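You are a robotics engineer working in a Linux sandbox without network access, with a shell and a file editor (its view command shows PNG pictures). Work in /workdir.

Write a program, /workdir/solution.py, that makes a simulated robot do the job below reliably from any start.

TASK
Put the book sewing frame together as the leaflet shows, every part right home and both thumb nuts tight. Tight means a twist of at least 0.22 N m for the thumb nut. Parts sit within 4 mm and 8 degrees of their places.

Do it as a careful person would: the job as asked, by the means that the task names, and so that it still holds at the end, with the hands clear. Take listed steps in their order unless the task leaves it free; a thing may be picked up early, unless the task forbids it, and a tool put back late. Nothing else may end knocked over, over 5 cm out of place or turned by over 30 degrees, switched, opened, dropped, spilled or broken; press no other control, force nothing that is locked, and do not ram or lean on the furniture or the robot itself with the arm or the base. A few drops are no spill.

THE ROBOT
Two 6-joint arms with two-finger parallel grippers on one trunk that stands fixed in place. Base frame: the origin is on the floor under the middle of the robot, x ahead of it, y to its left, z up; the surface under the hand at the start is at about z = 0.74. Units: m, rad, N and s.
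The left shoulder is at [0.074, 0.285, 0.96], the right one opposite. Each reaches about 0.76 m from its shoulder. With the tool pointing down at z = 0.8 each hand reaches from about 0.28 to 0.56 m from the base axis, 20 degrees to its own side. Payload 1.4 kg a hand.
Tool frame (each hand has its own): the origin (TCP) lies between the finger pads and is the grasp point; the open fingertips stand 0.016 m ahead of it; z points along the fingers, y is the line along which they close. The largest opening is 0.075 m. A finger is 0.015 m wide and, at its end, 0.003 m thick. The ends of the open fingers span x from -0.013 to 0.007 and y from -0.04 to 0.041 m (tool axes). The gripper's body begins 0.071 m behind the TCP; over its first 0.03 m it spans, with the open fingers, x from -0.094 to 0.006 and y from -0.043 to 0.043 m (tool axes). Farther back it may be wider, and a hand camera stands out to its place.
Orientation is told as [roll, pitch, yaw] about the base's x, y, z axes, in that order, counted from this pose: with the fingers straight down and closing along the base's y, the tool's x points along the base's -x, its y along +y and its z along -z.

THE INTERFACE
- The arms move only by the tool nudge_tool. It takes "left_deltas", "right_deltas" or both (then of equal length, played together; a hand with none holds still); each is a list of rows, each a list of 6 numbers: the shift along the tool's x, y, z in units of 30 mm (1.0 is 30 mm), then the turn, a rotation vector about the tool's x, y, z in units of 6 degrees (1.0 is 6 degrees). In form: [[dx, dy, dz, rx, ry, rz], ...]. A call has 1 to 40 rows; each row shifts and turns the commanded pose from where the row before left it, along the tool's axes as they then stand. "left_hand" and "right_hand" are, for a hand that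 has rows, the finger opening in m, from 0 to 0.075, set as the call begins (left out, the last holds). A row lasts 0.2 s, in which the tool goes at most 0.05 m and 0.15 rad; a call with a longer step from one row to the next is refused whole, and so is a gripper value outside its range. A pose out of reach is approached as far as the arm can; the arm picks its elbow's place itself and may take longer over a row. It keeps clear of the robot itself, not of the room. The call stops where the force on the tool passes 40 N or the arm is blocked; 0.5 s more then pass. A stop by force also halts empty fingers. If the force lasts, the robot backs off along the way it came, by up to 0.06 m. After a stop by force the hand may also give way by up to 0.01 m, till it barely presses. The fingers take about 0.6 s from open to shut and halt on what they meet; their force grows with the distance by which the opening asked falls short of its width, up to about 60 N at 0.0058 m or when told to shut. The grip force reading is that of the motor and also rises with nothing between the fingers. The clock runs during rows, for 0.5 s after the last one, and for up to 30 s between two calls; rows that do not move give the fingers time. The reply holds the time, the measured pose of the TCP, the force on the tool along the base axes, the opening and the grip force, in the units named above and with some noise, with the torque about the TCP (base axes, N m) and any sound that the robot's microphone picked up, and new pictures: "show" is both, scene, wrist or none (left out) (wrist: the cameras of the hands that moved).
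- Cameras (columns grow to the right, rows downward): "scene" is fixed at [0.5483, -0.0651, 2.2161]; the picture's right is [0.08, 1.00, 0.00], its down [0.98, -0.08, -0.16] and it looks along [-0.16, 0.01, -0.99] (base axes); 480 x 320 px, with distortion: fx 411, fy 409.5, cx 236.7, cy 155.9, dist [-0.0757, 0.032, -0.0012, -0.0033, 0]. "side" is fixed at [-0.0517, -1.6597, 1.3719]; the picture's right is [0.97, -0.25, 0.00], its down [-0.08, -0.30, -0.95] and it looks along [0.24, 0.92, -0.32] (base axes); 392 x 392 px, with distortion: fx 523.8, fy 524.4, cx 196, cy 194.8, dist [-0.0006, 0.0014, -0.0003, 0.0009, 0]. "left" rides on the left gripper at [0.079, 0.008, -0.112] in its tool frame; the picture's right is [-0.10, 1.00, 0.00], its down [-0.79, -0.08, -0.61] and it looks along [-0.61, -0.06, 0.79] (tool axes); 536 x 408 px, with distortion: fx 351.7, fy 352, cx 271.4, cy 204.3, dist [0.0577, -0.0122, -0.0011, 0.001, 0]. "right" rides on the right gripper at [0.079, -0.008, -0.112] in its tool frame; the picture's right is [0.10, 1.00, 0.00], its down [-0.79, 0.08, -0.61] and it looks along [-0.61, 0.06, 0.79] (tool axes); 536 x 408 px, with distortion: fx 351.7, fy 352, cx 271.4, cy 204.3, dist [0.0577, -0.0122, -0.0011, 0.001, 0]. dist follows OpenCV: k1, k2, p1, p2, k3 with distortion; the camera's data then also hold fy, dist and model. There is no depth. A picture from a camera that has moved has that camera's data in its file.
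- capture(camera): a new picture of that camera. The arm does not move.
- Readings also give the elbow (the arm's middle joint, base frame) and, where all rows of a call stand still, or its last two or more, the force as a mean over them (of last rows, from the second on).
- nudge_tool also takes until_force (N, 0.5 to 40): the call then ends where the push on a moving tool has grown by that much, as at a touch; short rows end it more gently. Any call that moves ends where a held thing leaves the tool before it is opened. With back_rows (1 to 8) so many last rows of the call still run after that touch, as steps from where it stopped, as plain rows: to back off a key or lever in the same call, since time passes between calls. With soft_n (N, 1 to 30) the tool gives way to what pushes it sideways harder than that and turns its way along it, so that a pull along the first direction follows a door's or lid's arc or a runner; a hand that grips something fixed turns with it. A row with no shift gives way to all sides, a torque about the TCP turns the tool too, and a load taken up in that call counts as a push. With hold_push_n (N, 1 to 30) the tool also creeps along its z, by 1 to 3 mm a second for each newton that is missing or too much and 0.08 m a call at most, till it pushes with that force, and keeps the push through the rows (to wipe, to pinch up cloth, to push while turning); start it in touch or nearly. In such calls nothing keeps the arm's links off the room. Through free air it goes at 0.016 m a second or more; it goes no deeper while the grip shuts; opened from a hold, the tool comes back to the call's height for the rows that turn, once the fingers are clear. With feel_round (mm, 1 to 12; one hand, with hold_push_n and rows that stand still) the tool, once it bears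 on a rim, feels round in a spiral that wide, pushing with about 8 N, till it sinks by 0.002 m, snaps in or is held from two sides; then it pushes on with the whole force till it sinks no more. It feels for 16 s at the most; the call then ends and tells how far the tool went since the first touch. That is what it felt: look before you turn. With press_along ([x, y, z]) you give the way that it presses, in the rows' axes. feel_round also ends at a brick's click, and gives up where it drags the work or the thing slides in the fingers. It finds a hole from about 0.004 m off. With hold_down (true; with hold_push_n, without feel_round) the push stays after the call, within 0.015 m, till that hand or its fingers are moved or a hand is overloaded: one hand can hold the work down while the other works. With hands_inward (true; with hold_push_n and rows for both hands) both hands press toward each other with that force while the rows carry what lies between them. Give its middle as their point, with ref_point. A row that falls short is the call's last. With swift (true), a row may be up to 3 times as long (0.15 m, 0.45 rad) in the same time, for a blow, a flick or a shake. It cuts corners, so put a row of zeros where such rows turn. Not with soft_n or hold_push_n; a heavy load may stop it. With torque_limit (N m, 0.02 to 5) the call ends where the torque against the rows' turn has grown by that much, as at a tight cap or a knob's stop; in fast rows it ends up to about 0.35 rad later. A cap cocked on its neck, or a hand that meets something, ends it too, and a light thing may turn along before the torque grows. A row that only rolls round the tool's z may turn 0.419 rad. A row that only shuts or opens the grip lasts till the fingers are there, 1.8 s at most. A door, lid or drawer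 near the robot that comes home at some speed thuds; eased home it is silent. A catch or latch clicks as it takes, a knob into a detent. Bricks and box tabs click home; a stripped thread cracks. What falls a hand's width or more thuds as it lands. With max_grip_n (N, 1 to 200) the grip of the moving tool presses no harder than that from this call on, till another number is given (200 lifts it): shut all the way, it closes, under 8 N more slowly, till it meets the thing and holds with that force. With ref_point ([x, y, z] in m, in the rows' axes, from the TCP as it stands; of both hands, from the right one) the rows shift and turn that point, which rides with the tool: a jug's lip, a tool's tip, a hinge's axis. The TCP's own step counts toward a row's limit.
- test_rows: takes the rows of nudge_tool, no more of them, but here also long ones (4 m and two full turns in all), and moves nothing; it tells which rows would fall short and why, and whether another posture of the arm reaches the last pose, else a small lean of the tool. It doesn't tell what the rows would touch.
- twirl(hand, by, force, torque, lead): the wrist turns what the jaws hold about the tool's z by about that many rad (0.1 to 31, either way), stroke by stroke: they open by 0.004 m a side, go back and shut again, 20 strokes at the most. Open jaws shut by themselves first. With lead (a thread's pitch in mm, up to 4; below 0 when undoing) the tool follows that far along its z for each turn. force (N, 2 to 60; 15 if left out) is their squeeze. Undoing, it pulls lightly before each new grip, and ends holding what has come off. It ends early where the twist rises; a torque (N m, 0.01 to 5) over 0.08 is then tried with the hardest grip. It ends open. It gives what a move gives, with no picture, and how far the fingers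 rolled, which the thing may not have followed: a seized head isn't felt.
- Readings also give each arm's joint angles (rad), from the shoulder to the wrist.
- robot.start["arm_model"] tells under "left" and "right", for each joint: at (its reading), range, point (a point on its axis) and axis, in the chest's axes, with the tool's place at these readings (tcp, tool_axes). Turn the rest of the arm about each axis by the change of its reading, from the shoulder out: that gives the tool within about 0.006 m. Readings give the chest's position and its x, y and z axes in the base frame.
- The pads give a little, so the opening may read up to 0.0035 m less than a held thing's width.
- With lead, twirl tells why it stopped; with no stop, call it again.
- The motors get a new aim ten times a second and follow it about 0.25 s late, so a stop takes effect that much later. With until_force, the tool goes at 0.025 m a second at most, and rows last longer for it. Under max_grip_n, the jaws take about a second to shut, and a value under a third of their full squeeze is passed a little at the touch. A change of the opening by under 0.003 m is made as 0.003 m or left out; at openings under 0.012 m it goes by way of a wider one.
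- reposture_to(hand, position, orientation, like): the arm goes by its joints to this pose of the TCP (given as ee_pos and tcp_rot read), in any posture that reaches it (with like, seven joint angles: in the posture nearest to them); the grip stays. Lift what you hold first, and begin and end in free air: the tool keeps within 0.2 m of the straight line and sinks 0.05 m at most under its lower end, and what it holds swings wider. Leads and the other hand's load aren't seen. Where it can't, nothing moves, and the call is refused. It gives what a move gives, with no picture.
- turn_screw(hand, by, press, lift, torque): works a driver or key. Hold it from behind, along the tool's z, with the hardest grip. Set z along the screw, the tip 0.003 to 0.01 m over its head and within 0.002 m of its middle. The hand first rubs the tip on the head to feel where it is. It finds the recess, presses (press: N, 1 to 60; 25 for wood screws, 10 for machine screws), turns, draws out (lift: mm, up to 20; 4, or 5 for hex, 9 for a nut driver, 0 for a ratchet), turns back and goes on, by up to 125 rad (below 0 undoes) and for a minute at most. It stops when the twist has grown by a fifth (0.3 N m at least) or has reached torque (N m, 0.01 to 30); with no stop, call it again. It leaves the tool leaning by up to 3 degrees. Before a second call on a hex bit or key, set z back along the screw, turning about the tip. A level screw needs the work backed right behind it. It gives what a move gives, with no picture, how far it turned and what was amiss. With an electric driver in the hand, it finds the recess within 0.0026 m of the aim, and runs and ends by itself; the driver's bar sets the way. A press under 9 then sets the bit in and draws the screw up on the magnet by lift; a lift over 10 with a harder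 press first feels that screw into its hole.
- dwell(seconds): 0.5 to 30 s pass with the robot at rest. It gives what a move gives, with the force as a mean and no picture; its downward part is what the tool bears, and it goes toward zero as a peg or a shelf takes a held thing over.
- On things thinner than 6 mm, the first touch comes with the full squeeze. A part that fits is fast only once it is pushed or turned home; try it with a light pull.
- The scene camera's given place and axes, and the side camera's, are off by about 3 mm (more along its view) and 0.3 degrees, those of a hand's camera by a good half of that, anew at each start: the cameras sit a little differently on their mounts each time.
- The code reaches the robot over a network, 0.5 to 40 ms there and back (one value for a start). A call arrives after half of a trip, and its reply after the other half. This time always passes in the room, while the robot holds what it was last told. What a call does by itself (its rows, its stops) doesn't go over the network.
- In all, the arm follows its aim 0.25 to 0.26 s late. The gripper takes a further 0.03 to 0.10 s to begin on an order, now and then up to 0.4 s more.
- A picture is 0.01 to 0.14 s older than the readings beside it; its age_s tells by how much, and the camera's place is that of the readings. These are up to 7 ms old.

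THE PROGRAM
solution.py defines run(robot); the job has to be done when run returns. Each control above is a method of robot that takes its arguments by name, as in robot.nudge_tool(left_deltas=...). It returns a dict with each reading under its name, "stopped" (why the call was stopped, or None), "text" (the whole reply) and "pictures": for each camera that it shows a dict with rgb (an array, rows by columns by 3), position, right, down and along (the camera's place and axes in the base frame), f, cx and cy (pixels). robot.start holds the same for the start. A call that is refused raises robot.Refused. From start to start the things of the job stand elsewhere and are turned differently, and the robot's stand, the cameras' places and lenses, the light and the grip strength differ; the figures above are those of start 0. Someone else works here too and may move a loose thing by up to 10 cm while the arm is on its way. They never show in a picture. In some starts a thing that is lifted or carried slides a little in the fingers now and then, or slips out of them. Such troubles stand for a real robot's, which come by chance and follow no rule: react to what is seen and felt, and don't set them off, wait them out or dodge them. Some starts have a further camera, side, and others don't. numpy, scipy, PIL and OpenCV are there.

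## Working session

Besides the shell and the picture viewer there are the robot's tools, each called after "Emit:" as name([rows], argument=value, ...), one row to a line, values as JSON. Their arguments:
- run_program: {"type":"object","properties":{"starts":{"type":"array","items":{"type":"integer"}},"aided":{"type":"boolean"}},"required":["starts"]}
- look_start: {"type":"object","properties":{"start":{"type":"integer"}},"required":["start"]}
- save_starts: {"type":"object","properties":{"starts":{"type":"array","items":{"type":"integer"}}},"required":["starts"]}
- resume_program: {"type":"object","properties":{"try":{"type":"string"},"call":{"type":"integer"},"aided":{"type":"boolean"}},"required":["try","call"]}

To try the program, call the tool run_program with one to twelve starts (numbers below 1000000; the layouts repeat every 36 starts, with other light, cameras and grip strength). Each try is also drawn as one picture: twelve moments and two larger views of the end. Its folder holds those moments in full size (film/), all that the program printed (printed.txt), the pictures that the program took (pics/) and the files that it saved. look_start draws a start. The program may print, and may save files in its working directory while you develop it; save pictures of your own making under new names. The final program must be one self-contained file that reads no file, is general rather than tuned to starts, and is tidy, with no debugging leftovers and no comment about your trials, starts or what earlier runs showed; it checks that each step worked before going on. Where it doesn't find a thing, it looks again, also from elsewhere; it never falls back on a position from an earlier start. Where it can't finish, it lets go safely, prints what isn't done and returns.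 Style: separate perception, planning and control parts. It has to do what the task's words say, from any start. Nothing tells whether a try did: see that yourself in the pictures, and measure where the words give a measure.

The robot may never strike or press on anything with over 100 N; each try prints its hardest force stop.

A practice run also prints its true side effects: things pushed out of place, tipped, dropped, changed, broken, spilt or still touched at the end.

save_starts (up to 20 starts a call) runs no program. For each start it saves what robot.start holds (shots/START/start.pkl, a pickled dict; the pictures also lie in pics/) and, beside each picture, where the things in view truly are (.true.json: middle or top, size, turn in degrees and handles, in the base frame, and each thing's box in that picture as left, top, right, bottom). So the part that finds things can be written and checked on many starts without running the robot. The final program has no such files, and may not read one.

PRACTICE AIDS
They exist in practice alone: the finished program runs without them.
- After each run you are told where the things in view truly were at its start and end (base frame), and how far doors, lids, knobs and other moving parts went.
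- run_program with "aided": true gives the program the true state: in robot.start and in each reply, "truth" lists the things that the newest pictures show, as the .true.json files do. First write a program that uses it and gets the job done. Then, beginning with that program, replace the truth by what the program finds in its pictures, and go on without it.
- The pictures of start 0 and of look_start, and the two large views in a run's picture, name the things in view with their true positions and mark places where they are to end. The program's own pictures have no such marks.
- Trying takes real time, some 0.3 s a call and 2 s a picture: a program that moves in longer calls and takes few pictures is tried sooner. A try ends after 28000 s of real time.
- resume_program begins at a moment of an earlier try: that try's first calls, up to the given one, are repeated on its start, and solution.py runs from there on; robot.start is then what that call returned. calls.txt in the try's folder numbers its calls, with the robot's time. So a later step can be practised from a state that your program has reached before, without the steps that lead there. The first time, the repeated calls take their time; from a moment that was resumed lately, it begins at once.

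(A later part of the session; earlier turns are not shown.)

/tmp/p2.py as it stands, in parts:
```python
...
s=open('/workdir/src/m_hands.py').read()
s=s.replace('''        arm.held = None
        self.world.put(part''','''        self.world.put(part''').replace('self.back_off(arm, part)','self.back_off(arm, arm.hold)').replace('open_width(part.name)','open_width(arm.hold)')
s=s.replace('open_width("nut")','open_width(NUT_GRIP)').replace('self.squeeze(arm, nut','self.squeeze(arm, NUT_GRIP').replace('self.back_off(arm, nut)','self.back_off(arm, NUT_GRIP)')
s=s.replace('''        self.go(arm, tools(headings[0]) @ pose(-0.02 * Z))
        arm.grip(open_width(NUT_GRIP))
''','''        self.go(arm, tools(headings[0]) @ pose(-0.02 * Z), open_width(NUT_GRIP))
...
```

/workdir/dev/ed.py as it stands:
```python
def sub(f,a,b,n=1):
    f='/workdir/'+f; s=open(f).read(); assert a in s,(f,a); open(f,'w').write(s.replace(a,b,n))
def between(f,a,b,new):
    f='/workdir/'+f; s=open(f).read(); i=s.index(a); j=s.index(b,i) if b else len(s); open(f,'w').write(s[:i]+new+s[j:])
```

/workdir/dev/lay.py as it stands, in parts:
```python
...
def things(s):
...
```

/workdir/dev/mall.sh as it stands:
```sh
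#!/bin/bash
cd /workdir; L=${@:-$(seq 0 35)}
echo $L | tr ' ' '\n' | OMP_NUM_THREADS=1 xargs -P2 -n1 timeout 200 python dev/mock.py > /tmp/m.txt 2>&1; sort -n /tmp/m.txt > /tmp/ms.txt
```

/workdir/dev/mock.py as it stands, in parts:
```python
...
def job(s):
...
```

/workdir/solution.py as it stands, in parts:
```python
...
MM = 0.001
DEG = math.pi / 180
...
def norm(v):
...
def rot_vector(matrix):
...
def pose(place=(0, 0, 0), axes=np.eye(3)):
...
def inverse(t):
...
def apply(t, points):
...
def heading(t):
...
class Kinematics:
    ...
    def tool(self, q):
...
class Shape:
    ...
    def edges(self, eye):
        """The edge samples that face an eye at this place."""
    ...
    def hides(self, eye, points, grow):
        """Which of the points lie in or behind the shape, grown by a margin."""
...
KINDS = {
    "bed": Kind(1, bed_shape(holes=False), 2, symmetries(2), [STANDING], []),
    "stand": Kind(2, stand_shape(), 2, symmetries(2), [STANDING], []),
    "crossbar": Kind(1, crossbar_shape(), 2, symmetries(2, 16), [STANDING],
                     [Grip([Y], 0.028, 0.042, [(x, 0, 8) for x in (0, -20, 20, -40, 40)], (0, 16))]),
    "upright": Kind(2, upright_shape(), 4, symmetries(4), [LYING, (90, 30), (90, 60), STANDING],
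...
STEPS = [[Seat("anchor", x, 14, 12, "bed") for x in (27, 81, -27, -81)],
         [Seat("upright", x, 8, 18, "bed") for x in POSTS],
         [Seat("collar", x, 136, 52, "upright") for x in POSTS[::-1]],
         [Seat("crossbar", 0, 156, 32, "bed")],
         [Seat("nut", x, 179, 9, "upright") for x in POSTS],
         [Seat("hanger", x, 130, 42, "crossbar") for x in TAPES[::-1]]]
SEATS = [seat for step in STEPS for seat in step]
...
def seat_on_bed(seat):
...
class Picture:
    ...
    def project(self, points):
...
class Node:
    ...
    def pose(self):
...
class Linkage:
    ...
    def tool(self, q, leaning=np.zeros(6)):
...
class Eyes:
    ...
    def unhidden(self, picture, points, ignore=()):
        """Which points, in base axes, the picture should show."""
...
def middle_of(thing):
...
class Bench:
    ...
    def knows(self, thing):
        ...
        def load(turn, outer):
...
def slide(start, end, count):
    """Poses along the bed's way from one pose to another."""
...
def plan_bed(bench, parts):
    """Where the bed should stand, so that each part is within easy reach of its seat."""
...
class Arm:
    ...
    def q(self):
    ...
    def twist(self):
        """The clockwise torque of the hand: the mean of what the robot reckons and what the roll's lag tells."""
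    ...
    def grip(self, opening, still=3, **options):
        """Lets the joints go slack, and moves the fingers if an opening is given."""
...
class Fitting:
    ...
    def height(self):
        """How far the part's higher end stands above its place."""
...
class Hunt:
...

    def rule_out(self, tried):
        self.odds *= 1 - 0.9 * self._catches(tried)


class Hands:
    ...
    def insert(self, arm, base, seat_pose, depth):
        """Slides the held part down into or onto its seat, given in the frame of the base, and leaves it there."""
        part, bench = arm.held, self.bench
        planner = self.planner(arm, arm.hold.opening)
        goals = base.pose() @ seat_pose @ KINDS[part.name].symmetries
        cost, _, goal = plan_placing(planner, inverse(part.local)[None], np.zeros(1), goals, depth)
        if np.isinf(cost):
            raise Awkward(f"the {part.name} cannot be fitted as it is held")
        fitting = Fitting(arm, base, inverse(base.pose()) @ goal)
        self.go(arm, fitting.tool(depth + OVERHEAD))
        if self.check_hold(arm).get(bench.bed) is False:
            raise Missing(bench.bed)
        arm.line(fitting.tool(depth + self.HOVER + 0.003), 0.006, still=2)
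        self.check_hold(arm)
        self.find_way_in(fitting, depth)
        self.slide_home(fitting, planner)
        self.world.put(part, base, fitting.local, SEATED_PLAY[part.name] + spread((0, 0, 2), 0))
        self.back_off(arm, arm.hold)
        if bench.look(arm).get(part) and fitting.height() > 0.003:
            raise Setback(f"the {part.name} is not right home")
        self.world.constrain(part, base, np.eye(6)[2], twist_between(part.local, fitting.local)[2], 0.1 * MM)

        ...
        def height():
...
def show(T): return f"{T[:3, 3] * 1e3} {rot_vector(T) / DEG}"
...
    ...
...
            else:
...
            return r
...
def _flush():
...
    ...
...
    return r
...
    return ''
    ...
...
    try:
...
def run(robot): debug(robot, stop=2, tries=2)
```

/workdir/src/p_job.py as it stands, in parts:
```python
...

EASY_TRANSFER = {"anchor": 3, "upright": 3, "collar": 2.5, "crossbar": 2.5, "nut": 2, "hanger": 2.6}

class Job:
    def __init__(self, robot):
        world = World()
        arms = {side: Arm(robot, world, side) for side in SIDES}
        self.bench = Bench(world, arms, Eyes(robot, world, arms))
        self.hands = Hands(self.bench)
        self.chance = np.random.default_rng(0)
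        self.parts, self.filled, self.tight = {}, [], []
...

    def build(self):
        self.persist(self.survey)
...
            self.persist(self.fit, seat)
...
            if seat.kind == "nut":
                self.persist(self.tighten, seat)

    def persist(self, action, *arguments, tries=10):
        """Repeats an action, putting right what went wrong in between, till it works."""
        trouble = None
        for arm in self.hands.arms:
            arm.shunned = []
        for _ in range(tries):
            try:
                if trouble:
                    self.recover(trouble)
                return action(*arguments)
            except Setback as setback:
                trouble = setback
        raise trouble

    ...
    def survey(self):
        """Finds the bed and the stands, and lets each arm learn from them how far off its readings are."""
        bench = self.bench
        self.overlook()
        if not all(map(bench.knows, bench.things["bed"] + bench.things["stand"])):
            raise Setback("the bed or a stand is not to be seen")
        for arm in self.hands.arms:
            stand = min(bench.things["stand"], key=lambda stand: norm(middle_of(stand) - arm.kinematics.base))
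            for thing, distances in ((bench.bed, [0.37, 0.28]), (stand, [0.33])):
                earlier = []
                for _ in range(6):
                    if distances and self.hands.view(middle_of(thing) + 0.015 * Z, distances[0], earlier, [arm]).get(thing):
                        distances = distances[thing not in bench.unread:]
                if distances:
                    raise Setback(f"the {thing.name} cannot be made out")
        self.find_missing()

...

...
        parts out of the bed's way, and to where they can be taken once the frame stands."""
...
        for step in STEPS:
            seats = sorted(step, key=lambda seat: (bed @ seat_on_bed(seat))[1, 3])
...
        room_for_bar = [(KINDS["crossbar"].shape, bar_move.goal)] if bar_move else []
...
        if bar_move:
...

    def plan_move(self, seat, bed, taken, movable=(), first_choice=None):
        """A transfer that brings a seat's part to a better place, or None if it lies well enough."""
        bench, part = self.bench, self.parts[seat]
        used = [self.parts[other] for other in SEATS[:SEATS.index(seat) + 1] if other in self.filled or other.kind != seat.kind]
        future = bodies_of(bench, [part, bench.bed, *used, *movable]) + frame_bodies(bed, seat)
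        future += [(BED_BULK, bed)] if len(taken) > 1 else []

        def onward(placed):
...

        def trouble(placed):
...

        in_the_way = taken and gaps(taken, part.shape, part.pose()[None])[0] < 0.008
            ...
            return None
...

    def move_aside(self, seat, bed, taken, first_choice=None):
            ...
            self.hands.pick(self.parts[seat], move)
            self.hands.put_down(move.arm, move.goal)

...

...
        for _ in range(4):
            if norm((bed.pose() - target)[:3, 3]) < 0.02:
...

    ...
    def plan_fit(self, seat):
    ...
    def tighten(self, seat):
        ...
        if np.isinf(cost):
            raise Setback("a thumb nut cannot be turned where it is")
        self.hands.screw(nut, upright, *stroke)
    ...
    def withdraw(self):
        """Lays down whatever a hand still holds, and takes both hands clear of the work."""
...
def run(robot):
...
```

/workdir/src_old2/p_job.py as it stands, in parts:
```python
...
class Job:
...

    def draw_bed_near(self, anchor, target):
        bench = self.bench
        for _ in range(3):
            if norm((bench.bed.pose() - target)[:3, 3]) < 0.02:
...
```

```bash
cd /workdir/dev; cat > /tmp/p6.py <<'EOF'
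from ed import *
between('src/p_job.py','    def build(self)','    def persist','''    def build(self):
        self.persist(self.survey)
        self.persist(self.lay_out)
        for seat in sorted(SEATS, key=lambda seat: seat != self.handle):
            self.persist(self.fit, seat)
            if seat == self.handle:
                self.persist(self.draw_bed_near)
            if seat.kind == "nut":
                self.persist(self.tighten, seat)

''')
sub('src/p_job.py','''        self.parts, self.filled, self.tight = {}, [], []
''','''        self.parts, self.filled, self.tight = {}, [], []
        self.site, self.handle = None, None
''')
between('src/p_job.py','    def lay_out(self','    def plan_move','''    def lay_out(self):
        """Chooses a part for each seat, a site for the bed, and the anchor by which to draw it there. Moves loose
        parts out of the bed's way, and to where they can be taken once the frame stands."""
        bench, bed = self.bench, self.bench.bed.pose()
        for step in STEPS:
            seats = sorted(step, key=lambda seat: (bed @ seat_on_bed(seat))[1, 3])
            self.parts.update(zip(seats, sorted(bench.things[step[0].kind], key=lambda part: middle_of(part)[1])))
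        self.site = site = plan_bed(bench, self.parts)
        taken = [(bench.bed.shape, placed) for placed in slide(bed, site, 7)] if norm((bed - site)[:3, 3]) > 0.02 else []
        bar, small = STEPS[3][0], sorted(STEPS[4] + STEPS[5], key=lambda seat: middle_of(self.parts[seat])[1])
        bar_move = self.plan_move(bar, site, taken, [self.parts[seat] for seat in small])
        room_for_bar = [(KINDS["crossbar"].shape, bar_move.goal)] if bar_move else []
        for seat in small:
            self.persist(self.move_aside, seat, site, taken + room_for_bar, tries=6)
        if bar_move:
            self.persist(self.move_aside, bar, site, taken, bar_move.goal, tries=6)
        self.handle = min(STEPS[0], key=lambda seat: self.plan_fit(seat).cost + abs(seat.x) / 40)

''')
sub('src/p_job.py','''    def draw_bed_near(self, anchor, target):
        bench, bed = self.bench, self.bench.bed
''','''    def draw_bed_near(self):
        bench, bed, anchor, target = self.bench, self.bench.bed, self.parts[self.handle], self.site
''')
EOF
PYTHONPATH=. python /tmp/p6.py; cat > dbg.py <<'EOF'


# ---- development aids (not part of the final program) ----
import pickle as _pk, time as _tm, traceback as _tb
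np.set_printoptions(precision=1, suppress=True, linewidth=190)
_S = dict(n=0, calls=0, t=0, truth=[], depth=0, step=0, skip=0, job=None, im=None, stop=None)
_LOG = open('log.txt', 'w')
def log(*a): print(*a, file=_LOG, flush=True)
def show(T): return f"{T[:3, 3] * 1e3} {rot_vector(T) / DEG}"
class _Robot:
    def __init__(s, r): s.r = r; s.start = r.start; s.Refused = r.Refused
    def __getattr__(s, k):
        def f(**kw):
            _S['calls'] += 1
            try: r = getattr(s.r, k)(**kw)
            except s.Refused as e: log('  !! refused', k, e); raise
            _S['t'] = r.get('t', _S['t'])
            if k == 'capture': _S['truth'] = r.get('truth') or []
            else:
                odd = [l for l in r['text'].split('\n') if not l.startswith(('left_', 'right_', 'chest', 't:')) and 'joints allow' not in l]
                if odd: log('  !!', _S['calls'], k, odd)
            return r
        return f
def _flush():
    if _S['im'] is not None: cv2.imwrite(f"d{_S['n']:03d}_{_S['cam']}.jpg", _S['im'][..., ::-1], [1, 80]); _S['im'] = None
def _wrap(cls, name):
    def deco(g):
        f = getattr(cls, name); setattr(cls, name, lambda *a, **k: g(f, *a, **k)); getattr(cls, name).__name__ = name
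    return deco
@_wrap(Eyes, 'picture')
def _(f, self, name, data):
    _flush(); p = f(self, name, data); _S['n'] += 1; p.n = _S['n']; _S['pic'] = p
    im = (255 * (np.asarray(data['rgb']) / 255.) ** 0.75).astype(np.uint8)
    _S.update(cam=name, im=cv2.resize(im, None, fx=2, fy=2, interpolation=cv2.INTER_CUBIC))
    return p
def _draw(eyes, thing, col):
    picture, T = _S['pic'], thing.pose()
    S = inverse(picture.camera.pose()) @ T; eye = inverse(S)[:3, 3]; E = thing.shape.edges(eye)
    k = eyes.unhidden(picture, apply(T, E.points), (thing,)) & ~thing.shape.hides(eye, E.points + 0.001 * E.outward, -0.15 * MM)
    for u, v in picture.project(apply(S, E.points[k])): cv2.circle(_S['im'], (int(round(2 * u + .5)), int(round(2 * v + .5))), 1, col, -1)
_NAMES = dict(bed='frame bed', stand='parts stand', crossbar='crossbar', upright='upright', collar='height collar', nut='thumb nut', anchor='tape anchor', hanger='tape hanger')
def _true(thing):
    c = [t for t in _S['truth'] if t['name'] == _NAMES[thing.name] and 'centre' in t]
    return min(c, key=lambda t: norm(middle_of(thing) - t['centre']), default=None)
def _err(thing):
    t = _true(thing)
    if t is None: return ''
    return f"err {(middle_of(thing) - t['centre']) * 1e3} tilt {math.acos(min(1, abs(thing.pose()[2, 2]))) / DEG:.0f}/{t.get('tilt')} yaw {heading(thing.pose()) / DEG:.0f}/{t.get('yaw')}"
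@_wrap(Eyes, 'fit')
def _(f, self, picture, thing, *a):
    e = f(self, picture, thing, *a); e.thing = thing; return e
@_wrap(EdgeFit, 'best')
def _(f, self, *a, **k):
    m = f(self, *a, **k)
    if m is not None and hasattr(self, 'thing'): _S.setdefault('ms', {}).setdefault(self.thing, []).append(m)
    return m
def _report(bench, seen):
    for th, ms in _S.pop('ms', {}).items():
        r = seen.get(th, bench.knows(th)); m = max(ms, key=lambda m: m.score)
        log(f"    p{_S['n']} {th.name} {r} {ms[0].share:.2f}" + (f">{m.share:.2f}" if len(ms) > 1 else '') + f"/{m.count}", m.twist[:3] * 1e3, m.twist[3:] / DEG, _err(th) if bench.knows(th) else '')
        if bench.knows(th): _draw(bench.eyes, th, (0, 255, 255) if r else (255, 0, 255))
@_wrap(Bench, 'look')
def _(f, self, arm):
    seen = f(self, arm); _report(self, seen); return seen
@_wrap(Bench, 'overlook')
def _(f, self):
    r = f(self); _report(self, {}); log('  overlook', [tuple(np.round(p[:2] * 100).astype(int).tolist()) for p in r]); _pk.dump((self.outline, self.leaflet), open('table.pkl', 'wb'))
    back = inverse(_S['pic'].camera.pose())
    for P in (np.column_stack([self.outline, np.full(len(self.outline), .74)]), apply(self.leaflet, np.array([[0, -.21, 0], [0, .21, 0], [.185, .21, .265], [.185, -.21, .265]]))):
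        cv2.polylines(_S['im'], [np.round(2 * _S['pic'].project(apply(back, P))).astype(np.int32)], True, (255, 255, 0))
    return r
def _word(a):
    if isinstance(a, Node): return f"{a.name}{np.round(middle_of(a) * 1e3).astype(int)}"
    if isinstance(a, Arm): return a.side
    if isinstance(a, Seat): return f"{a.kind}@{a.x}"
    if isinstance(a, Transfer): return f"{a.arm.side} w{a.grip.width} cost {a.cost:.1f} endtilt {math.atan2(-(a.goal @ a.grasp)[2, 0], -(a.goal @ a.grasp)[2, 2]):.2f}"
    if isinstance(a, np.ndarray) and a.shape in ((3,), (4, 4)): return str(np.round((a if a.ndim == 1 else a[:3, 3]) * 1e3).astype(int))
    return ''
for _name in ('view', 'pick', 'put_down', 'insert', 'drag', 'screw', 'nip_up', 'slide_home'):
    @_wrap(Hands, _name)
    def _(f, self, *a, _name=_name, **k):
        log(f"  > {_name} c{_S['calls']} p{_S['n']}", *filter(None, map(_word, a))); return f(self, *a, **k)
@_wrap(Arm, 'twist')
def _(f, self):
    r = f(self); log(f"    twist {r:.2f} read {self.reply[self.side + '_torque'][2]} q5 {self.q[5]:.2f} lag {(self.aim - self.q)[5] * 1e3:.0f} w {self.opening}", self.tool()[:3, 3] * 1e3); return r
@_wrap(Hunt, 'rule_out')
def _(f, self, tried): log('   miss', tried * [1e3, 1e3, 1 / DEG]); return f(self, tried)
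@_wrap(Fitting, 'landing')
def _(f, self, h): r = f(self, h); log('    landing', r * [1e3, 1e3, 1 / DEG], f"h {(self.height() - h) * 1e3:.1f}"); return r
@_wrap(Job, 'recover')
def _(f, self, trouble):
    log(f"  !! SETBACK c{_S['calls']} p{_S['n']}", trouble, [x.name for x in _tb.extract_tb(trouble.__traceback__) if x.name not in ('_', '<lambda>')][1:]); return f(self, trouble)
class _Stop(Exception): pass
_SHARED = {**{('shape', k): v.shape for k, v in KINDS.items()}, **{('grip', k, i): g for k, v in KINDS.items() for i, g in enumerate(v.grips)}}
class _P(_pk.Pickler):
    def persistent_id(self, o):
        if isinstance(o, _Robot): return 'robot'
        if isinstance(o, (Shape, Grip)): return next((k for k, v in _SHARED.items() if v is o), None)
        return o.__name__ if isinstance(o, type) and globals().get(o.__name__) is o else None
class _U(_pk.Unpickler):
    def persistent_load(self, n): return _S['robot'] if n == 'robot' else _SHARED[n] if isinstance(n, tuple) else globals()[n]
@_wrap(Job, 'persist')
def _(f, self, action, *a, **k):
    if _S['depth'] == 0:
        _S['step'] += 1
        if _S['step'] < _S['skip']: return
        _P(open(f"s{_S['step']:02d}.pkl", 'wb')).dump((self, _S['calls']))
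        if _S['stop'] and _S['step'] >= _S['stop']: raise _Stop
    log(f"= step {_S['step']} {action.__name__}", *filter(None, map(_word, a[:1])), f"c{_S['calls']} t{_S['t']:.0f} real {_tm.time() - _S['t0']:.0f}")
    _S['depth'] += 1
    try: return f(self, action, *a, **{**k, **({'tries': _S['tries']} if _S['tries'] else {})})
    finally: _S['depth'] -= 1
def debug(robot, resume=None, step=0, stop=None, tries=None):
    _S.update(robot=_Robot(robot), skip=step, stop=stop, t0=_tm.time(), tries=tries)
    if resume: job, _S['calls'] = _U(open(f'/workdir/runs/{resume}/s{step:02d}.pkl', 'rb')).load()
    else: job = Job(_S['robot'])
    try:
        job.build(); job.withdraw(); log('= DONE')
    except _Stop: log('= STOP')
    except Setback as e: log('= FAILED', e)
    except Exception: log('= CRASH', _tb.format_exc())
    log(f"= end c{_S['calls']} t{_S['t']:.0f} real {_tm.time() - _S['t0']:.0f} cpu {_tm.process_time():.0f}"); _flush()
EOF
cat > build.sh <<'EOF'
#!/bin/bash
# build.sh "debug args" -> debug build ; build.sh final -> plain
cd /workdir
if [ "$1" = final ]; then cat src/[a-p]_*.py > solution.py; else (cat src/[a-p]_*.py dev/dbg.py; echo "def run(robot): debug(robot, $1)") > solution.py; fi
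python -c "import ast;ast.parse(open('/workdir/solution.py').read())"
EOF
chmod +x build.sh; ./build.sh "stop=2, tries=2"
```

```text
(no output)
```

Emit:
run_program(starts=[0,6,14], aided=true)

```text
start 0: the program ran to its end; ended at 162 s after 58 calls; force stops 0; side effects: none; picture: runs/026_start0/film.png
truly, at the start (base frame, m): frame bed middle [0.442, -0.095, 0.753], turned -86.0 degrees; tape hanger middle [0.265, 0.285, 0.747], turned 130.0 degrees; tape anchor middle [0.356, 0.252, 0.773], turned -106.0 degrees; tape hanger middle [0.214, 0.211, 0.747], turned 85.0 degrees; tape anchor middle [0.331, -0.401, 0.773], turned -102.0 degrees; tape hanger middle [0.51, -0.385, 0.747], turned 166.0 degrees; tape anchor middle [0.344, -0.342, 0.773], turned -102.0 degrees; tape hanger middle [0.327, -0.184, 0.747], turned 2.0 degrees; upright middle [0.461, 0.349, 0.84], turned -106.0 degrees; height collar middle [0.391, 0.368, 0.778], turned -106.0 degrees; upright middle [0.392, -0.477, 0.84], turned -102.0 degrees; height collar middle [0.32, -0.462, 0.778], turned -102.0 degrees; crossbar middle [0.258, -0.063, 0.748], turned -89.0 degrees; thumb nut middle [0.312, 0.136, 0.749], turned 53.0 degrees; thumb nut middle [0.505, -0.3, 0.749], turned 89.0 degrees; parts stand middle [0.368, -0.409, 0.754], turned -102.0 degrees
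truly, at the end (base frame, m): frame bed middle [0.442, -0.095, 0.753], turned -86.0 degrees; tape anchor middle [0.372, 0.309, 0.773], turned -106.0 degrees; tape hanger middle [0.265, 0.285, 0.747], turned 130.0 degrees; tape anchor middle [0.356, 0.252, 0.773], turned -106.0 degrees; tape hanger middle [0.214, 0.211, 0.747], turned 85.0 degrees; tape anchor middle [0.331, -0.401, 0.773], turned -102.0 degrees; tape hanger middle [0.51, -0.385, 0.747], turned 166.0 degrees; tape anchor middle [0.344, -0.342, 0.773], turned -102.0 degrees; tape hanger middle [0.327, -0.184, 0.747], turned 2.0 degrees; upright middle [0.461, 0.349, 0.84], turned -106.0 degrees; height collar middle [0.391, 0.368, 0.778], turned -106.0 degrees; upright middle [0.392, -0.477, 0.84], turned -102.0 degrees; height collar middle [0.32, -0.462, 0.778], turned -102.0 degrees; crossbar middle [0.258, -0.063, 0.748], turned -89.0 degrees; thumb nut middle [0.312, 0.136, 0.749], turned 53.0 degrees; thumb nut middle [0.505, -0.3, 0.749], turned 89.0 degrees

start 6: the program ran to its end; ended at 128 s after 53 calls; force stops 0; side effects: none; picture: runs/026_start6/film.png
truly, at the start (base frame, m): frame bed middle [0.611, 0.065, 0.753], turned -90.0 degrees; tape anchor middle [0.46, 0.337, 0.773], turned -92.0 degrees; tape hanger middle [0.532, 0.541, 0.747], turned -68.0 degrees; tape anchor middle [0.458, 0.277, 0.773], turned -92.0 degrees; tape hanger middle [0.613, 0.338, 0.747], turned -137.0 degrees; tape anchor middle [0.404, -0.257, 0.773], turned -70.0 degrees; tape hanger middle [0.331, -0.079, 0.747], turned 50.0 degrees; tape anchor middle [0.383, -0.2, 0.773], turned -70.0 degrees; tape hanger middle [0.588, -0.238, 0.747], turned -107.0 degrees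; upright middle [0.537, 0.397, 0.84], turned -92.0 degrees; height collar middle [0.464, 0.399, 0.778], turned -92.0 degrees; upright middle [0.495, -0.29, 0.84], turned -70.0 degrees; height collar middle [0.427, -0.315, 0.778], turned -70.0 degrees; crossbar middle [0.383, 0.152, 0.748], turned 97.0 degrees; thumb nut middle [0.681, 0.32, 0.749], turned 2.0 degrees; thumb nut middle [0.42, -0.09, 0.749], turned -73.0 degrees
truly, at the end (base frame, m): frame bed middle [0.611, 0.065, 0.753], turned -90.0 degrees; tape anchor middle [0.46, 0.337, 0.773], turned -92.0 degrees; tape hanger middle [0.532, 0.541, 0.747], turned -68.0 degrees; tape anchor middle [0.458, 0.277, 0.773], turned -92.0 degrees; tape hanger middle [0.613, 0.338, 0.747], turned -137.0 degrees; tape anchor middle [0.404, -0.257, 0.773], turned -70.0 degrees; tape hanger middle [0.331, -0.079, 0.747], turned 50.0 degrees; tape anchor middle [0.383, -0.2, 0.773], turned -70.0 degrees; tape hanger middle [0.588, -0.238, 0.747], turned -107.0 degrees; upright middle [0.537, 0.397, 0.84], turned -92.0 degrees; height collar middle [0.464, 0.399, 0.778], turned -92.0 degrees; upright middle [0.495, -0.29, 0.84], turned -70.0 degrees; height collar middle [0.427, -0.315, 0.778], turned -70.0 degrees; crossbar middle [0.383, 0.152, 0.748], turned 97.0 degrees; thumb nut middle [0.681, 0.32, 0.749], turned 2.0 degrees; thumb nut middle [0.42, -0.09, 0.749], turned -73.0 degrees

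start 14: the program ran to its end; ended at 129 s after 57 calls; force stops 0; side effects: none; picture: runs/026_start14/film.png
truly, at the start (base frame, m): frame bed middle [0.512, 0.049, 0.753], turned -63.0 degrees; tape anchor middle [0.499, 0.365, 0.773], turned -95.0 degrees; tape hanger middle [0.378, 0.39, 0.747], turned 168.0 degrees; tape anchor middle [0.494, 0.305, 0.773], turned -95.0 degrees; tape hanger middle [0.711, 0.456, 0.747], turned -10.0 degrees; tape anchor middle [0.465, -0.246, 0.773], turned -99.0 degrees; tape hanger middle [0.718, -0.296, 0.747], turned 173.0 degrees; tape anchor middle [0.475, -0.187, 0.773], turned -99.0 degrees; tape hanger middle [0.65, -0.205, 0.747], turned 3.0 degrees; upright middle [0.579, 0.42, 0.84], turned -95.0 degrees; height collar middle [0.506, 0.426, 0.778], turned -95.0 degrees; upright middle [0.529, -0.319, 0.84], turned -99.0 degrees; height collar middle [0.457, -0.307, 0.778], turned -99.0 degrees; crossbar middle [0.333, -0.012, 0.748], turned -90.0 degrees; thumb nut middle [0.654, 0.346, 0.749], turned -25.0 degrees; thumb nut middle [0.375, -0.237, 0.749], turned -1.0 degrees
truly, at the end (base frame, m): frame bed middle [0.512, 0.049, 0.753], turned -63.0 degrees; tape anchor middle [0.499, 0.365, 0.773], turned -95.0 degrees; tape hanger middle [0.378, 0.39, 0.747], turned 168.0 degrees; tape anchor middle [0.494, 0.305, 0.773], turned -95.0 degrees; tape hanger middle [0.711, 0.456, 0.747], turned -10.0 degrees; tape anchor middle [0.465, -0.246, 0.773], turned -99.0 degrees; tape hanger middle [0.718, -0.296, 0.747], turned 173.0 degrees; tape anchor middle [0.475, -0.187, 0.773], turned -99.0 degrees; tape hanger middle [0.65, -0.205, 0.747], turned 3.0 degrees; upright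 middle [0.579, 0.42, 0.84], turned -95.0 degrees; height collar middle [0.506, 0.426, 0.778], turned -95.0 degrees; upright middle [0.529, -0.319, 0.84], turned -99.0 degrees; height collar middle [0.457, -0.307, 0.778], turned -99.0 degrees; crossbar middle [0.333, -0.012, 0.748], turned -90.0 degrees; thumb nut middle [0.654, 0.346, 0.749], turned -25.0 degrees; thumb nut middle [0.375, -0.237, 0.749], turned -1.0 degrees
```

```bash
cd /workdir; cat runs/026_start0/log.txt | cut -c1-170; for s in 6 14; do grep -v '^    ' runs/026_start$s/log.txt | cut -c1-170; done
```

```text
= step 1 survey c0 t0 real 0
    p3 bed True 0.40>1.00/164 [ 0.  -0.  -6.5] [ 0.   0.  -1.1] err [-3.  -0.6  0. ] tilt 0/0 yaw -86/-86.0
    p3 stand True 0.92>0.92/134 [1.8 4.4 0.8] [ 0.1 -0.   0.1] 
    p3 stand True 0.80>0.80/134 [ 4.2  5.6 -1.5] [ 0.1 -0.   4. ] 
    p3 crossbar True 0.85/204 [-1.2 -0.1 -0.5] [-0.   0.   0.5] err [-3.3 -1.5  0. ] tilt 0/0 yaw -89/-89.0
  overlook [(50, -30), (31, 14), (37, -53), (32, -18), (26, 28), (51, -39), (76, 68), (69, -8)]
  > view c3 p3 [439 -96 768]
    p4 bed True 0.94>0.93/205 [-0.1  0.   0. ] [ 0.2 -0.  -0. ] err [4.4 0.7 0. ] tilt 0/0 yaw -86/-86.0
    p4 crossbar True 0.90/104 [-2.5 -0.7  2.1] [-0.5 -0.2  0. ] err [4.  0.8 0. ] tilt 0/0 yaw -90/-89.0
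    p4 stand True 1.00/82 [-1.3  0.3  0.5] [-0.1  0.1  0.1] err [ -36. -707.    0.] tilt 0/0 yaw 78/-106.0
    p4 collar False 0.00/14 [-0.  0. -0.] [-0. -0.  0.] 
    p4 nut True 0.34>0.56/62 [-6.1 -0.8  1.6] [-4.  5.  2.] err [-174.   134.7    9.6] tilt 86/0 yaw 93/89.0
  > view c6 p4 [446 -94 768]
    p5 bed True 0.84/279 [ 1.3 -0.1  5.8] [ 0.3 -0.4 -0.1] err [ 9.6 -0.7  0. ] tilt 0/0 yaw -87/-86.0
    p5 stand True 1.00/27 [-0.4 -0.2  0. ] [0. 0. 0.] err [ 8.5 -0.4  0. ] tilt 0/0 yaw 78/-102.0
    p5 nut False 0.21>0.16/53 [-6.2 -1.8 -5.9] [  0.7  14.4 -14.1] err [-168.7  134.3   10. ] tilt 86/0 yaw 93/89.0
    p5 nut True 0.71>0.78/91 [-9.7  5.3  2.1] [-0.6  0.9 -0.7] err [ 9.5 -0.6  0. ] tilt 0/0 yaw 28/89.0
    p5 hanger False 0.37>0.42/39 [ 3.1  1.9 -3.6] [  6.  -13.   -2.7] 
  > view c9 p5 [418 305 769]
  > view c9 p5 [418 305 769]
  > view c9 p5 [418 305 769]
  > view c9 p5 [418 305 769]
  > view c9 p5 [418 305 769]
  > view c9 p5 [418 305 769]
  !! SETBACK c9 p5 the stand cannot be made out ['survey']
  > view c9 p5 [ 426 -357  778]
  > view c9 p5 [ 426 -357  778]
  > view c9 p5 [ 426 -357  778]
  > view c9 p5 [ 355 -342  778]
  > view c9 p5 [ 355 -342  778]
  > view c9 p5 [ 355 -342  778]
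  > view c9 p5 [ 340 -401  778]
  > view c9 p5 [ 340 -401  778]
  > view c9 p5 [ 340 -401  778]
  > view c9 p5 [ 327 -461  778]
  > view c9 p5 [ 327 -461  778]
  > view c9 p5 [ 327 -461  778]
    p6 bed True 0.99/276 [-0.   0.1  0.5] [ 0. -0. -0.] err [9.1 1.5 0. ] tilt 0/0 yaw -86/-86.0
    p6 stand True 0.91/134 [ 0.2 -0.   0.6] [ 0.  0. -0.] 
    p6 stand True 0.76/134 [-0.1  0.2 -1.5] [-0.   0.1 -0.1] 
  overlook [(32, 14), (38, -52), (27, 29), (52, -39), (71, -21)]
  > view c11 p6 [321 139 750]
    p7 bed True 0.87/78 [-1.2 -2.5 -2.2] [-0.4  0.1  0.1] err [6.6 1.9 0. ] tilt 0/0 yaw -87/-86.0
    p7 crossbar True 0.55/56 [-0.2 -1.5  1.9] [-0.2 -0.2  0. ] err [5.9 1.8 0. ] tilt 0/0 yaw -90/-89.0
    p7 stand True 0.13>0.97/32 [-5.5 -3.7 -0.1] [0.  0.  0.1] err [8.2 2.4 0. ] tilt 0/0 yaw 74/-106.0
    p7 anchor False 0.00/29 [ 0.  0. -0.] [-0.  0.  0.] 
    p7 collar False 0.00/41 [ 0. -0. -0.] [ 0.  0. -0.] 
    p7 upright False 0.00/25 [0. 0. 0.] [-0.  0. -0.] 
    p7 hanger True 0.86>0.89/35 [ 2.2  0.9 -1.7] [ 1.4 -2.6 -1.4] err [6.8 2.6 0.1] tilt 79/79 yaw 86/85.0
    p7 hanger True 0.45>0.56/27 [-8.6  3.3 -2.5] [ 9.4 -6.1  4.7] err [ 4.   2.5 -1.6] tilt 89/79 yaw -96/85.0
  > view c14 p7 [ 383 -524  750]
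    p8 bed True 0.85/45 [-20.9  31.5  -0.9] [-2.8  2.5 -2.1] err [8.4 1.7 0. ] tilt 0/0 yaw -86/-86.0
    p8 crossbar True 0.90/165 [ 14.8 -12.2   7.1] [-0.  -0.6 -1.2] err [7.7 1.4 0. ] tilt 0/0 yaw -89/-89.0
    p8 stand True 0.86/136 [-1.6  0.   0.2] [ 0.  -0.  -0.1] err [8.  1.5 0. ] tilt 0/0 yaw 78/-102.0
    p8 collar False 0.17>0.98/22 [-0.1 -1.   0.1] [ 0. -0. -0.] 
    p8 anchor False 0.08>0.08/40 [-0.2  1.7 -0.1] [-9.1 -0.   1.9] 
    p8 anchor False 0.12>0.12/40 [-0.3  0.3 -0.1] [-1.8 -0.  -0.5] 
    p8 upright False 0.41>0.41/97 [-0.   0.1  0.3] [ 0.  -0.1 -0.1] 
  > view c18 p8 [274 286 750]
    p9 bed True 0.83/137 [-0.8 -2.3 -5.2] [-0.1  0.4 -0.1] err [9.1 0.1 0. ] tilt 0/0 yaw -87/-86.0
    p9 crossbar True 0.97/38 [ 0.   0.3 -0.4] [ 0.   0.  -0.1] err [8.6 0.  0. ] tilt 0/0 yaw -90/-89.0
    p9 stand True 0.96/148 [1.9 1.9 2.1] [ 0.1 -0.   0. ] 
    p9 hanger True 0.78/69 [-0.3  0.1 -0.2] [0. 0. 0.] err [9.3 0.5 0.1] tilt 79/79 yaw 86/85.0
    p9 hanger True 0.61/52 [-0.6  6.  -0.9] [  5.3   0.3 -16.9] err [7.9 1.3 2. ] tilt 86/79 yaw -95/85.0
    p9 collar True 0.19>1.00/64 [-0.6  0.1  0. ] [-0. -0. -0.] err [9.9 0.9 0. ] tilt 0/0 yaw -106/-106.0
    p9 upright True 0.10>0.63/52 [-0.6  1.   0.2] [-0.2 -0.1 -0. ] err [11.4 -0.2  0. ] tilt 0/0 yaw -106/-106.0
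    p9 anchor True 0.06>0.82/18 [-0.5  0.3  0. ] [0.6 0.1 0.1] err [10.3  1.2  0. ] tilt 1/0 yaw -106/-106.0
    p9 anchor True 0.05>0.89/50 [-0.4 -0.1 -0. ] [-0.1 -0.1 -1.6] err [ 9.6  0.  -0. ] tilt 0/0 yaw -107/-106.0
    p9 hanger False 0.45>0.49/84 [ 7.3 -1.6  1.1] [ -2.4 -12.2  11.6] 
  > view c22 p9 [ 519 -386  750]
    p10 bed True 1.00/20 [ 1.7 -4.   0.1] [ 0.3  0.1 -0.1] err [ 8.6 -0.8  0. ] tilt 0/0 yaw -86/-86.0
    p10 stand True 0.90/128 [-0.   1.  -0.3] [ 0.4 -0.1 -0.3] 
    p10 nut True 0.63/74 [-0.  -0.4 -0. ] [ 0.  -0.   3.1] err [ 9.  -1.3  0. ] tilt 0/0 yaw 31/89.0
    p10 collar True 0.00>0.90/60 [0.6 0.1 0.3] [-0. -0.  0.] err [ 8.3 -1.2  0. ] tilt 0/0 yaw -102/-102.0
    p10 upright True 0.11>0.90/16 [ 0.3 -0.1  0.1] [ 0. -0.  0.] err [ 7.7 -1.3  0. ] tilt 0/0 yaw -102/-102.0
    p10 anchor True 0.05>0.91/39 [ 0.4 -0.1  0.1] [-0.2  0.   0. ] err [ 8.1 -1.4  0. ] tilt 0/0 yaw -102/-102.0
    p10 anchor True 0.04>0.84/40 [ 0.4 -0.4  0.1] [-0.5  0.   0.2] err [ 7.6 -1.4  0. ] tilt 0/0 yaw -102/-102.0
    p10 hanger True 0.68>0.89/77 [ 3.1 -6.3 -3.7] [-8.  -3.7  6.8] err [12.7 -1.9 -3. ] tilt 71/79 yaw 178/166.0
    p10 hanger False 0.40>0.53/66 [  3.2 -11.9   0.3] [-12.   -1.9  -0.4] 
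  > view c26 p10 [ 706 -214  750]
  > view c26 p10 [300 100 750]
    p11 bed True 0.59/64 [-7.2  2.5 -2.2] [0.  0.3 0.4] err [ 6.6 -1.2  0. ] tilt 0/0 yaw -86/-86.0
    p11 crossbar True 0.96/84 [-2.8 -3.1  2.5] [-0.2 -0.  -0.5] err [ 5.9 -1.2  0. ] tilt 0/0 yaw -89/-89.0
    p11 stand True 1.00/101 [-0.4 -1.9  5.1] [-0.1  0.9  0.3] 
    p11 hanger True 0.80/58 [ 0.1  1.8 -1.1] [ 0.2 -0.2 -0. ] err [ 5.9 -0.4  0.1] tilt 79/79 yaw 86/85.0
    p11 hanger False 0.34>0.54/70 [-2.  -0.9  1.4] [-1.1  7.5  3.4] err [4.7 0.5 1.6] tilt 86/79 yaw -95/85.0
    p11 hanger False 0.36>0.52/83 [-2.4 -3.9 -1.2] [ -8.5   5.7 -30.7] 
  > view c29 p11 [470 100 750]
    p12 bed True 0.90/239 [-1.6 -0.9 -1. ] [-0.1 -0.1 -0.1] err [ 6.4 -1.1  0. ] tilt 0/0 yaw -86/-86.0
    p12 crossbar True 0.96/107 [ 1.3  0.1 -0.4] [ 0.  -0.1  0.1] err [ 5.7 -1.4  0. ] tilt 0/0 yaw -89/-89.0
    p12 hanger False 0.13>0.24/60 [-14.1   9.5   5.8] [10.  15.8 -7.3] 
  > view c34 p12 [640 100 750]
    p13 bed True 1.00/20 [-0.1 -1.3 -0.6] [-0.1  0.1 -0.1] err [ 6.3 -1.1  0. ] tilt 0/0 yaw -86/-86.0
    p13 hanger True 0.37>0.58/92 [1.4 6.8 1. ] [ 9.5 -1.2  9.4] err [210.7 296.4   2.1] tilt 89/79 yaw 155/166.0
    p14 bed True 0.99/276 [0.  0.  0.3] [ 0.  0. -0.] err [ 6.2 -1.4  0. ] tilt 0/0 yaw -86/-86.0
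    p14 stand True 0.85/165 [-0.1  0.   0.2] [-0. -0. -0.] 
    p14 stand True 0.63/165 [ 0.  -0.6  0.8] [-0.   0.   0.1] 
  overlook [(32, 14), (27, 28), (70, -21)]
  > view c39 p14 [448 -96 768]
    p15 bed True 0.94/205 [ 1.2 -1.   0.3] [-0.  -0.2 -0.1] err [ 6.1 -1.4  0. ] tilt 0/0 yaw -86/-86.0
    p15 crossbar True 0.97/108 [0.7 0.3 0.2] [-0.1 -0.1  0.1] err [ 5.6 -1.8  0. ] tilt 0/0 yaw -89/-89.0
    p15 stand True 0.99/66 [ 0.2 -0.1 -0.1] [-0.  0.  0.] err [ -34.  -709.8    0. ] tilt 0/0 yaw -102/-106.0
    p15 nut False 0.33>0.41/62 [-14.5   0.6  -0.7] [ 0.  -3.4  4.3] err [-172.   132.6    9.8] tilt 86/0 yaw 93/89.0
  > view c42 p15 [448 -96 768]
    p16 bed True 0.84/291 [ 0.2 -0.5  2.8] [-0.1 -0.  -0. ] err [ 5.5 -1.1  0. ] tilt 0/0 yaw -86/-86.0
    p16 nut False 0.02/28 [-1.4 -1.1 -0. ] [ 0.1 -0.1 -0.1] err [-172.7  132.8    9.8] tilt 86/0 yaw 93/89.0
    p16 nut True 0.75/98 [-0.5 -0.1 -0.1] [ 0.   0.  -1.2] err [ 6.1 -1.8  0. ] tilt 0/0 yaw 30/89.0
  > view c45 p16 [414 299 769]
    p17 stand True 0.94/150 [ 0.8 -1.8 -1.2] [-0.3  0.  -0.3] 
    p17 upright True 0.65/116 [-0.2 -0.6 -0.1] [-0.1  0.   0.1] err [ 6.8 -1.   0. ] tilt 0/0 yaw -106/-106.0
    p17 anchor True 0.77/42 [ 0.1  0.3 -0.1] [-0.2  0.   0.5] err [ 6.4 -0.1 -0. ] tilt 1/0 yaw -105/-106.0
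    p17 anchor True 0.60/42 [-0.  -0.3 -0. ] [-1.   0.1  1.1] err [ 5.5 -1.1 -0. ] tilt 1/0 yaw -106/-106.0
    p17 collar True 0.93/64 [-0.1  0.2  0. ] [-0.  0. -0.] err [ 5.9 -0.1 -0. ] tilt 0/0 yaw -106/-106.0
  > view c48 p17 [448 -96 768]
    p18 bed True 0.95/194 [-1.1 -1.5 -1.4] [-0.1  0.2 -0. ] err [ 5.5 -1.3  0. ] tilt 0/0 yaw -86/-86.0
    p18 crossbar True 0.99/148 [-0.5  0.4 -0.5] [ 0.1  0.1 -0. ] err [ 5.1 -1.6  0. ] tilt 0/0 yaw -89/-89.0
    p18 nut False 0.26>0.54/35 [-15.3  -3.5  -3.8] [ 0.6 -2.3 -1.1] err [-172.6  132.7    9.8] tilt 86/0 yaw 93/89.0
  > view c52 p18 [448 -96 768]
    p19 bed True 0.88/270 [-0.4 -1.8  0.5] [-0.3 -0.   0. ] err [ 5.8 -1.4  0. ] tilt 0/0 yaw -86/-86.0
    p19 nut True 0.70/88 [ 0.3  0.1 -0.1] [ 0.  -0.   0.4] err [ 6.4 -2.   0. ] tilt 0/0 yaw 30/89.0
  > view c55 p19 [ 374 -411  769]
    p20 stand True 0.91/149 [ 1.5 -1.1 -0.2] [-0.1 -0.3  0.2] 
    p20 upright True 0.57/117 [0.  0.2 0.2] [-0.2  0.1  0.3] err [ 5.6 -2.8  0. ] tilt 0/0 yaw -102/-102.0
    p20 hanger True 0.70/96 [ 0.3 -1.1 -1.2] [-0.  -0.7  0.3] err [10.3 -3.7 -3.9] tilt 71/79 yaw 178/166.0
    p20 anchor True 0.74/42 [-0.7  0.1 -0. ] [ 0.4 -0.1 -0.4] err [ 6.3 -2.   0. ] tilt 0/0 yaw -102/-102.0
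    p20 anchor True 0.65/42 [-0.4 -0.   0. ] [ 0.3  0.  -0.2] err [ 5.8 -2.2  0. ] tilt 0/0 yaw -102/-102.0
    p20 nut True 0.53/74 [-0.3 -0.2 -0.6] [-0.   0.1  0.2] err [ 6.6 -2.4  0. ] tilt 0/0 yaw 30/89.0
    p20 collar True 0.83/64 [ 0.2  0.1 -0. ] [0. 0. 0.] err [ 6.2 -2.5  0. ] tilt 0/0 yaw -102/-102.0
= STOP
= end c58 t162 real 93 cpu 18
= step 1 survey c0 t0 real 0
  overlook [(68, 32), (42, -9), (62, 34), (54, 54), (59, -24), (32, -8), (90, 17)]
  > view c3 p3 [612  64 768]
  > view c6 p4 [613  57 768]
  > view c9 p5 [499 331 769]
  > view c9 p5 [499 331 769]
  > view c9 p5 [499 331 769]
  > view c9 p5 [499 331 769]
  > view c9 p5 [499 331 769]
  > view c9 p5 [499 331 769]
  !! SETBACK c9 p5 the stand cannot be made out ['survey']
  > view c9 p5 [460 271 778]
  > view c9 p5 [460 271 778]
  > view c9 p5 [460 271 778]
  > view c9 p5 [533 269 778]
  > view c9 p5 [533 269 778]
  > view c9 p5 [533 269 778]
  > view c9 p5 [537 330 778]
  > view c9 p5 [537 330 778]
  > view c9 p5 [537 330 778]
  > view c9 p5 [539 391 778]
  > view c9 p5 [539 391 778]
  > view c9 p5 [539 391 778]
  overlook [(42, -10), (62, 33), (54, 53), (59, -25), (29, -4), (33, -8), (90, 16)]
  > view c11 p6 [419 -96 750]
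  > view c15 p7 [619 330 750]
  > view c15 p7 [542 535 750]
  > view c20 p8 [ 589 -245  750]
  > view c20 p8 [293 -37 750]
  > view c23 p9 [901 163 750]
  > view c23 p9 [300 100 750]
  > view c26 p10 [470 100 750]
  > view c29 p11 [640 100 776]
  overlook [(62, 34), (59, -24), (29, 9), (29, -3), (55, -68)]
  > view c34 p13 [613  64 768]
  > view c37 p14 [613  64 768]
  > view c40 p15 [499 336 769]
  > view c43 p16 [613  64 768]
  > view c47 p17 [614  65 768]
  > view c50 p18 [ 442 -245  769]
= STOP
= end c53 t128 real 78 cpu 16
= step 1 survey c0 t0 real 0
  overlook [(67, 35), (39, -24), (63, 46), (58, -38), (104, 34), (39, 38), (45, 78), (76, 4)]
  > view c3 p3 [524  50 768]
  > view c6 p4 [517  54 768]
  > view c9 p5 [540 369 769]
  > view c9 p5 [540 369 769]
  > view c9 p5 [540 369 769]
  > view c9 p5 [540 369 769]
  > view c9 p5 [540 369 769]
  > view c9 p5 [540 369 769]
  !! SETBACK c9 p5 the stand cannot be made out ['survey']
  > view c9 p5 [ 555 -190  778]
  > view c9 p5 [ 555 -190  778]
  > view c9 p5 [ 555 -190  778]
  > view c9 p5 [ 483 -178  778]
  > view c9 p5 [ 483 -178  778]
  > view c9 p5 [ 483 -178  778]
  > view c9 p5 [ 471 -239  778]
  > view c9 p5 [ 471 -239  778]
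  > view c9 p5 [ 471 -239  778]
  > view c9 p5 [ 462 -298  778]
  > view c9 p5 [ 462 -298  778]
  > view c9 p5 [ 462 -298  778]
  overlook [(66, 35), (38, -23), (63, 46), (57, -37), (38, 39), (76, 5)]
  > view c11 p6 [659 353 750]
  > view c11 p6 [ 381 -234  750]
  > view c14 p7 [626 465 750]
  > view c14 p7 [ 570 -371  750]
  > view c17 p8 [381 389 750]
  > view c21 p9 [756  49 750]
  > view c21 p9 [300 100 750]
  > view c24 p10 [470 100 776]
  > view c27 p11 [640 100 750]
  > view c30 p12 [300 300 750]
  > view c33 p13 [470 300 750]
  overlook [(67, 35)]
  > view c38 p15 [517  56 768]
  > view c41 p16 [517  56 768]
  > view c44 p17 [540 369 769]
  > view c47 p18 [517  57 768]
  > view c51 p19 [516  56 768]
  > view c54 p20 [ 508 -245  769]
= STOP
= end c57 t129 real 79 cpu 15
```

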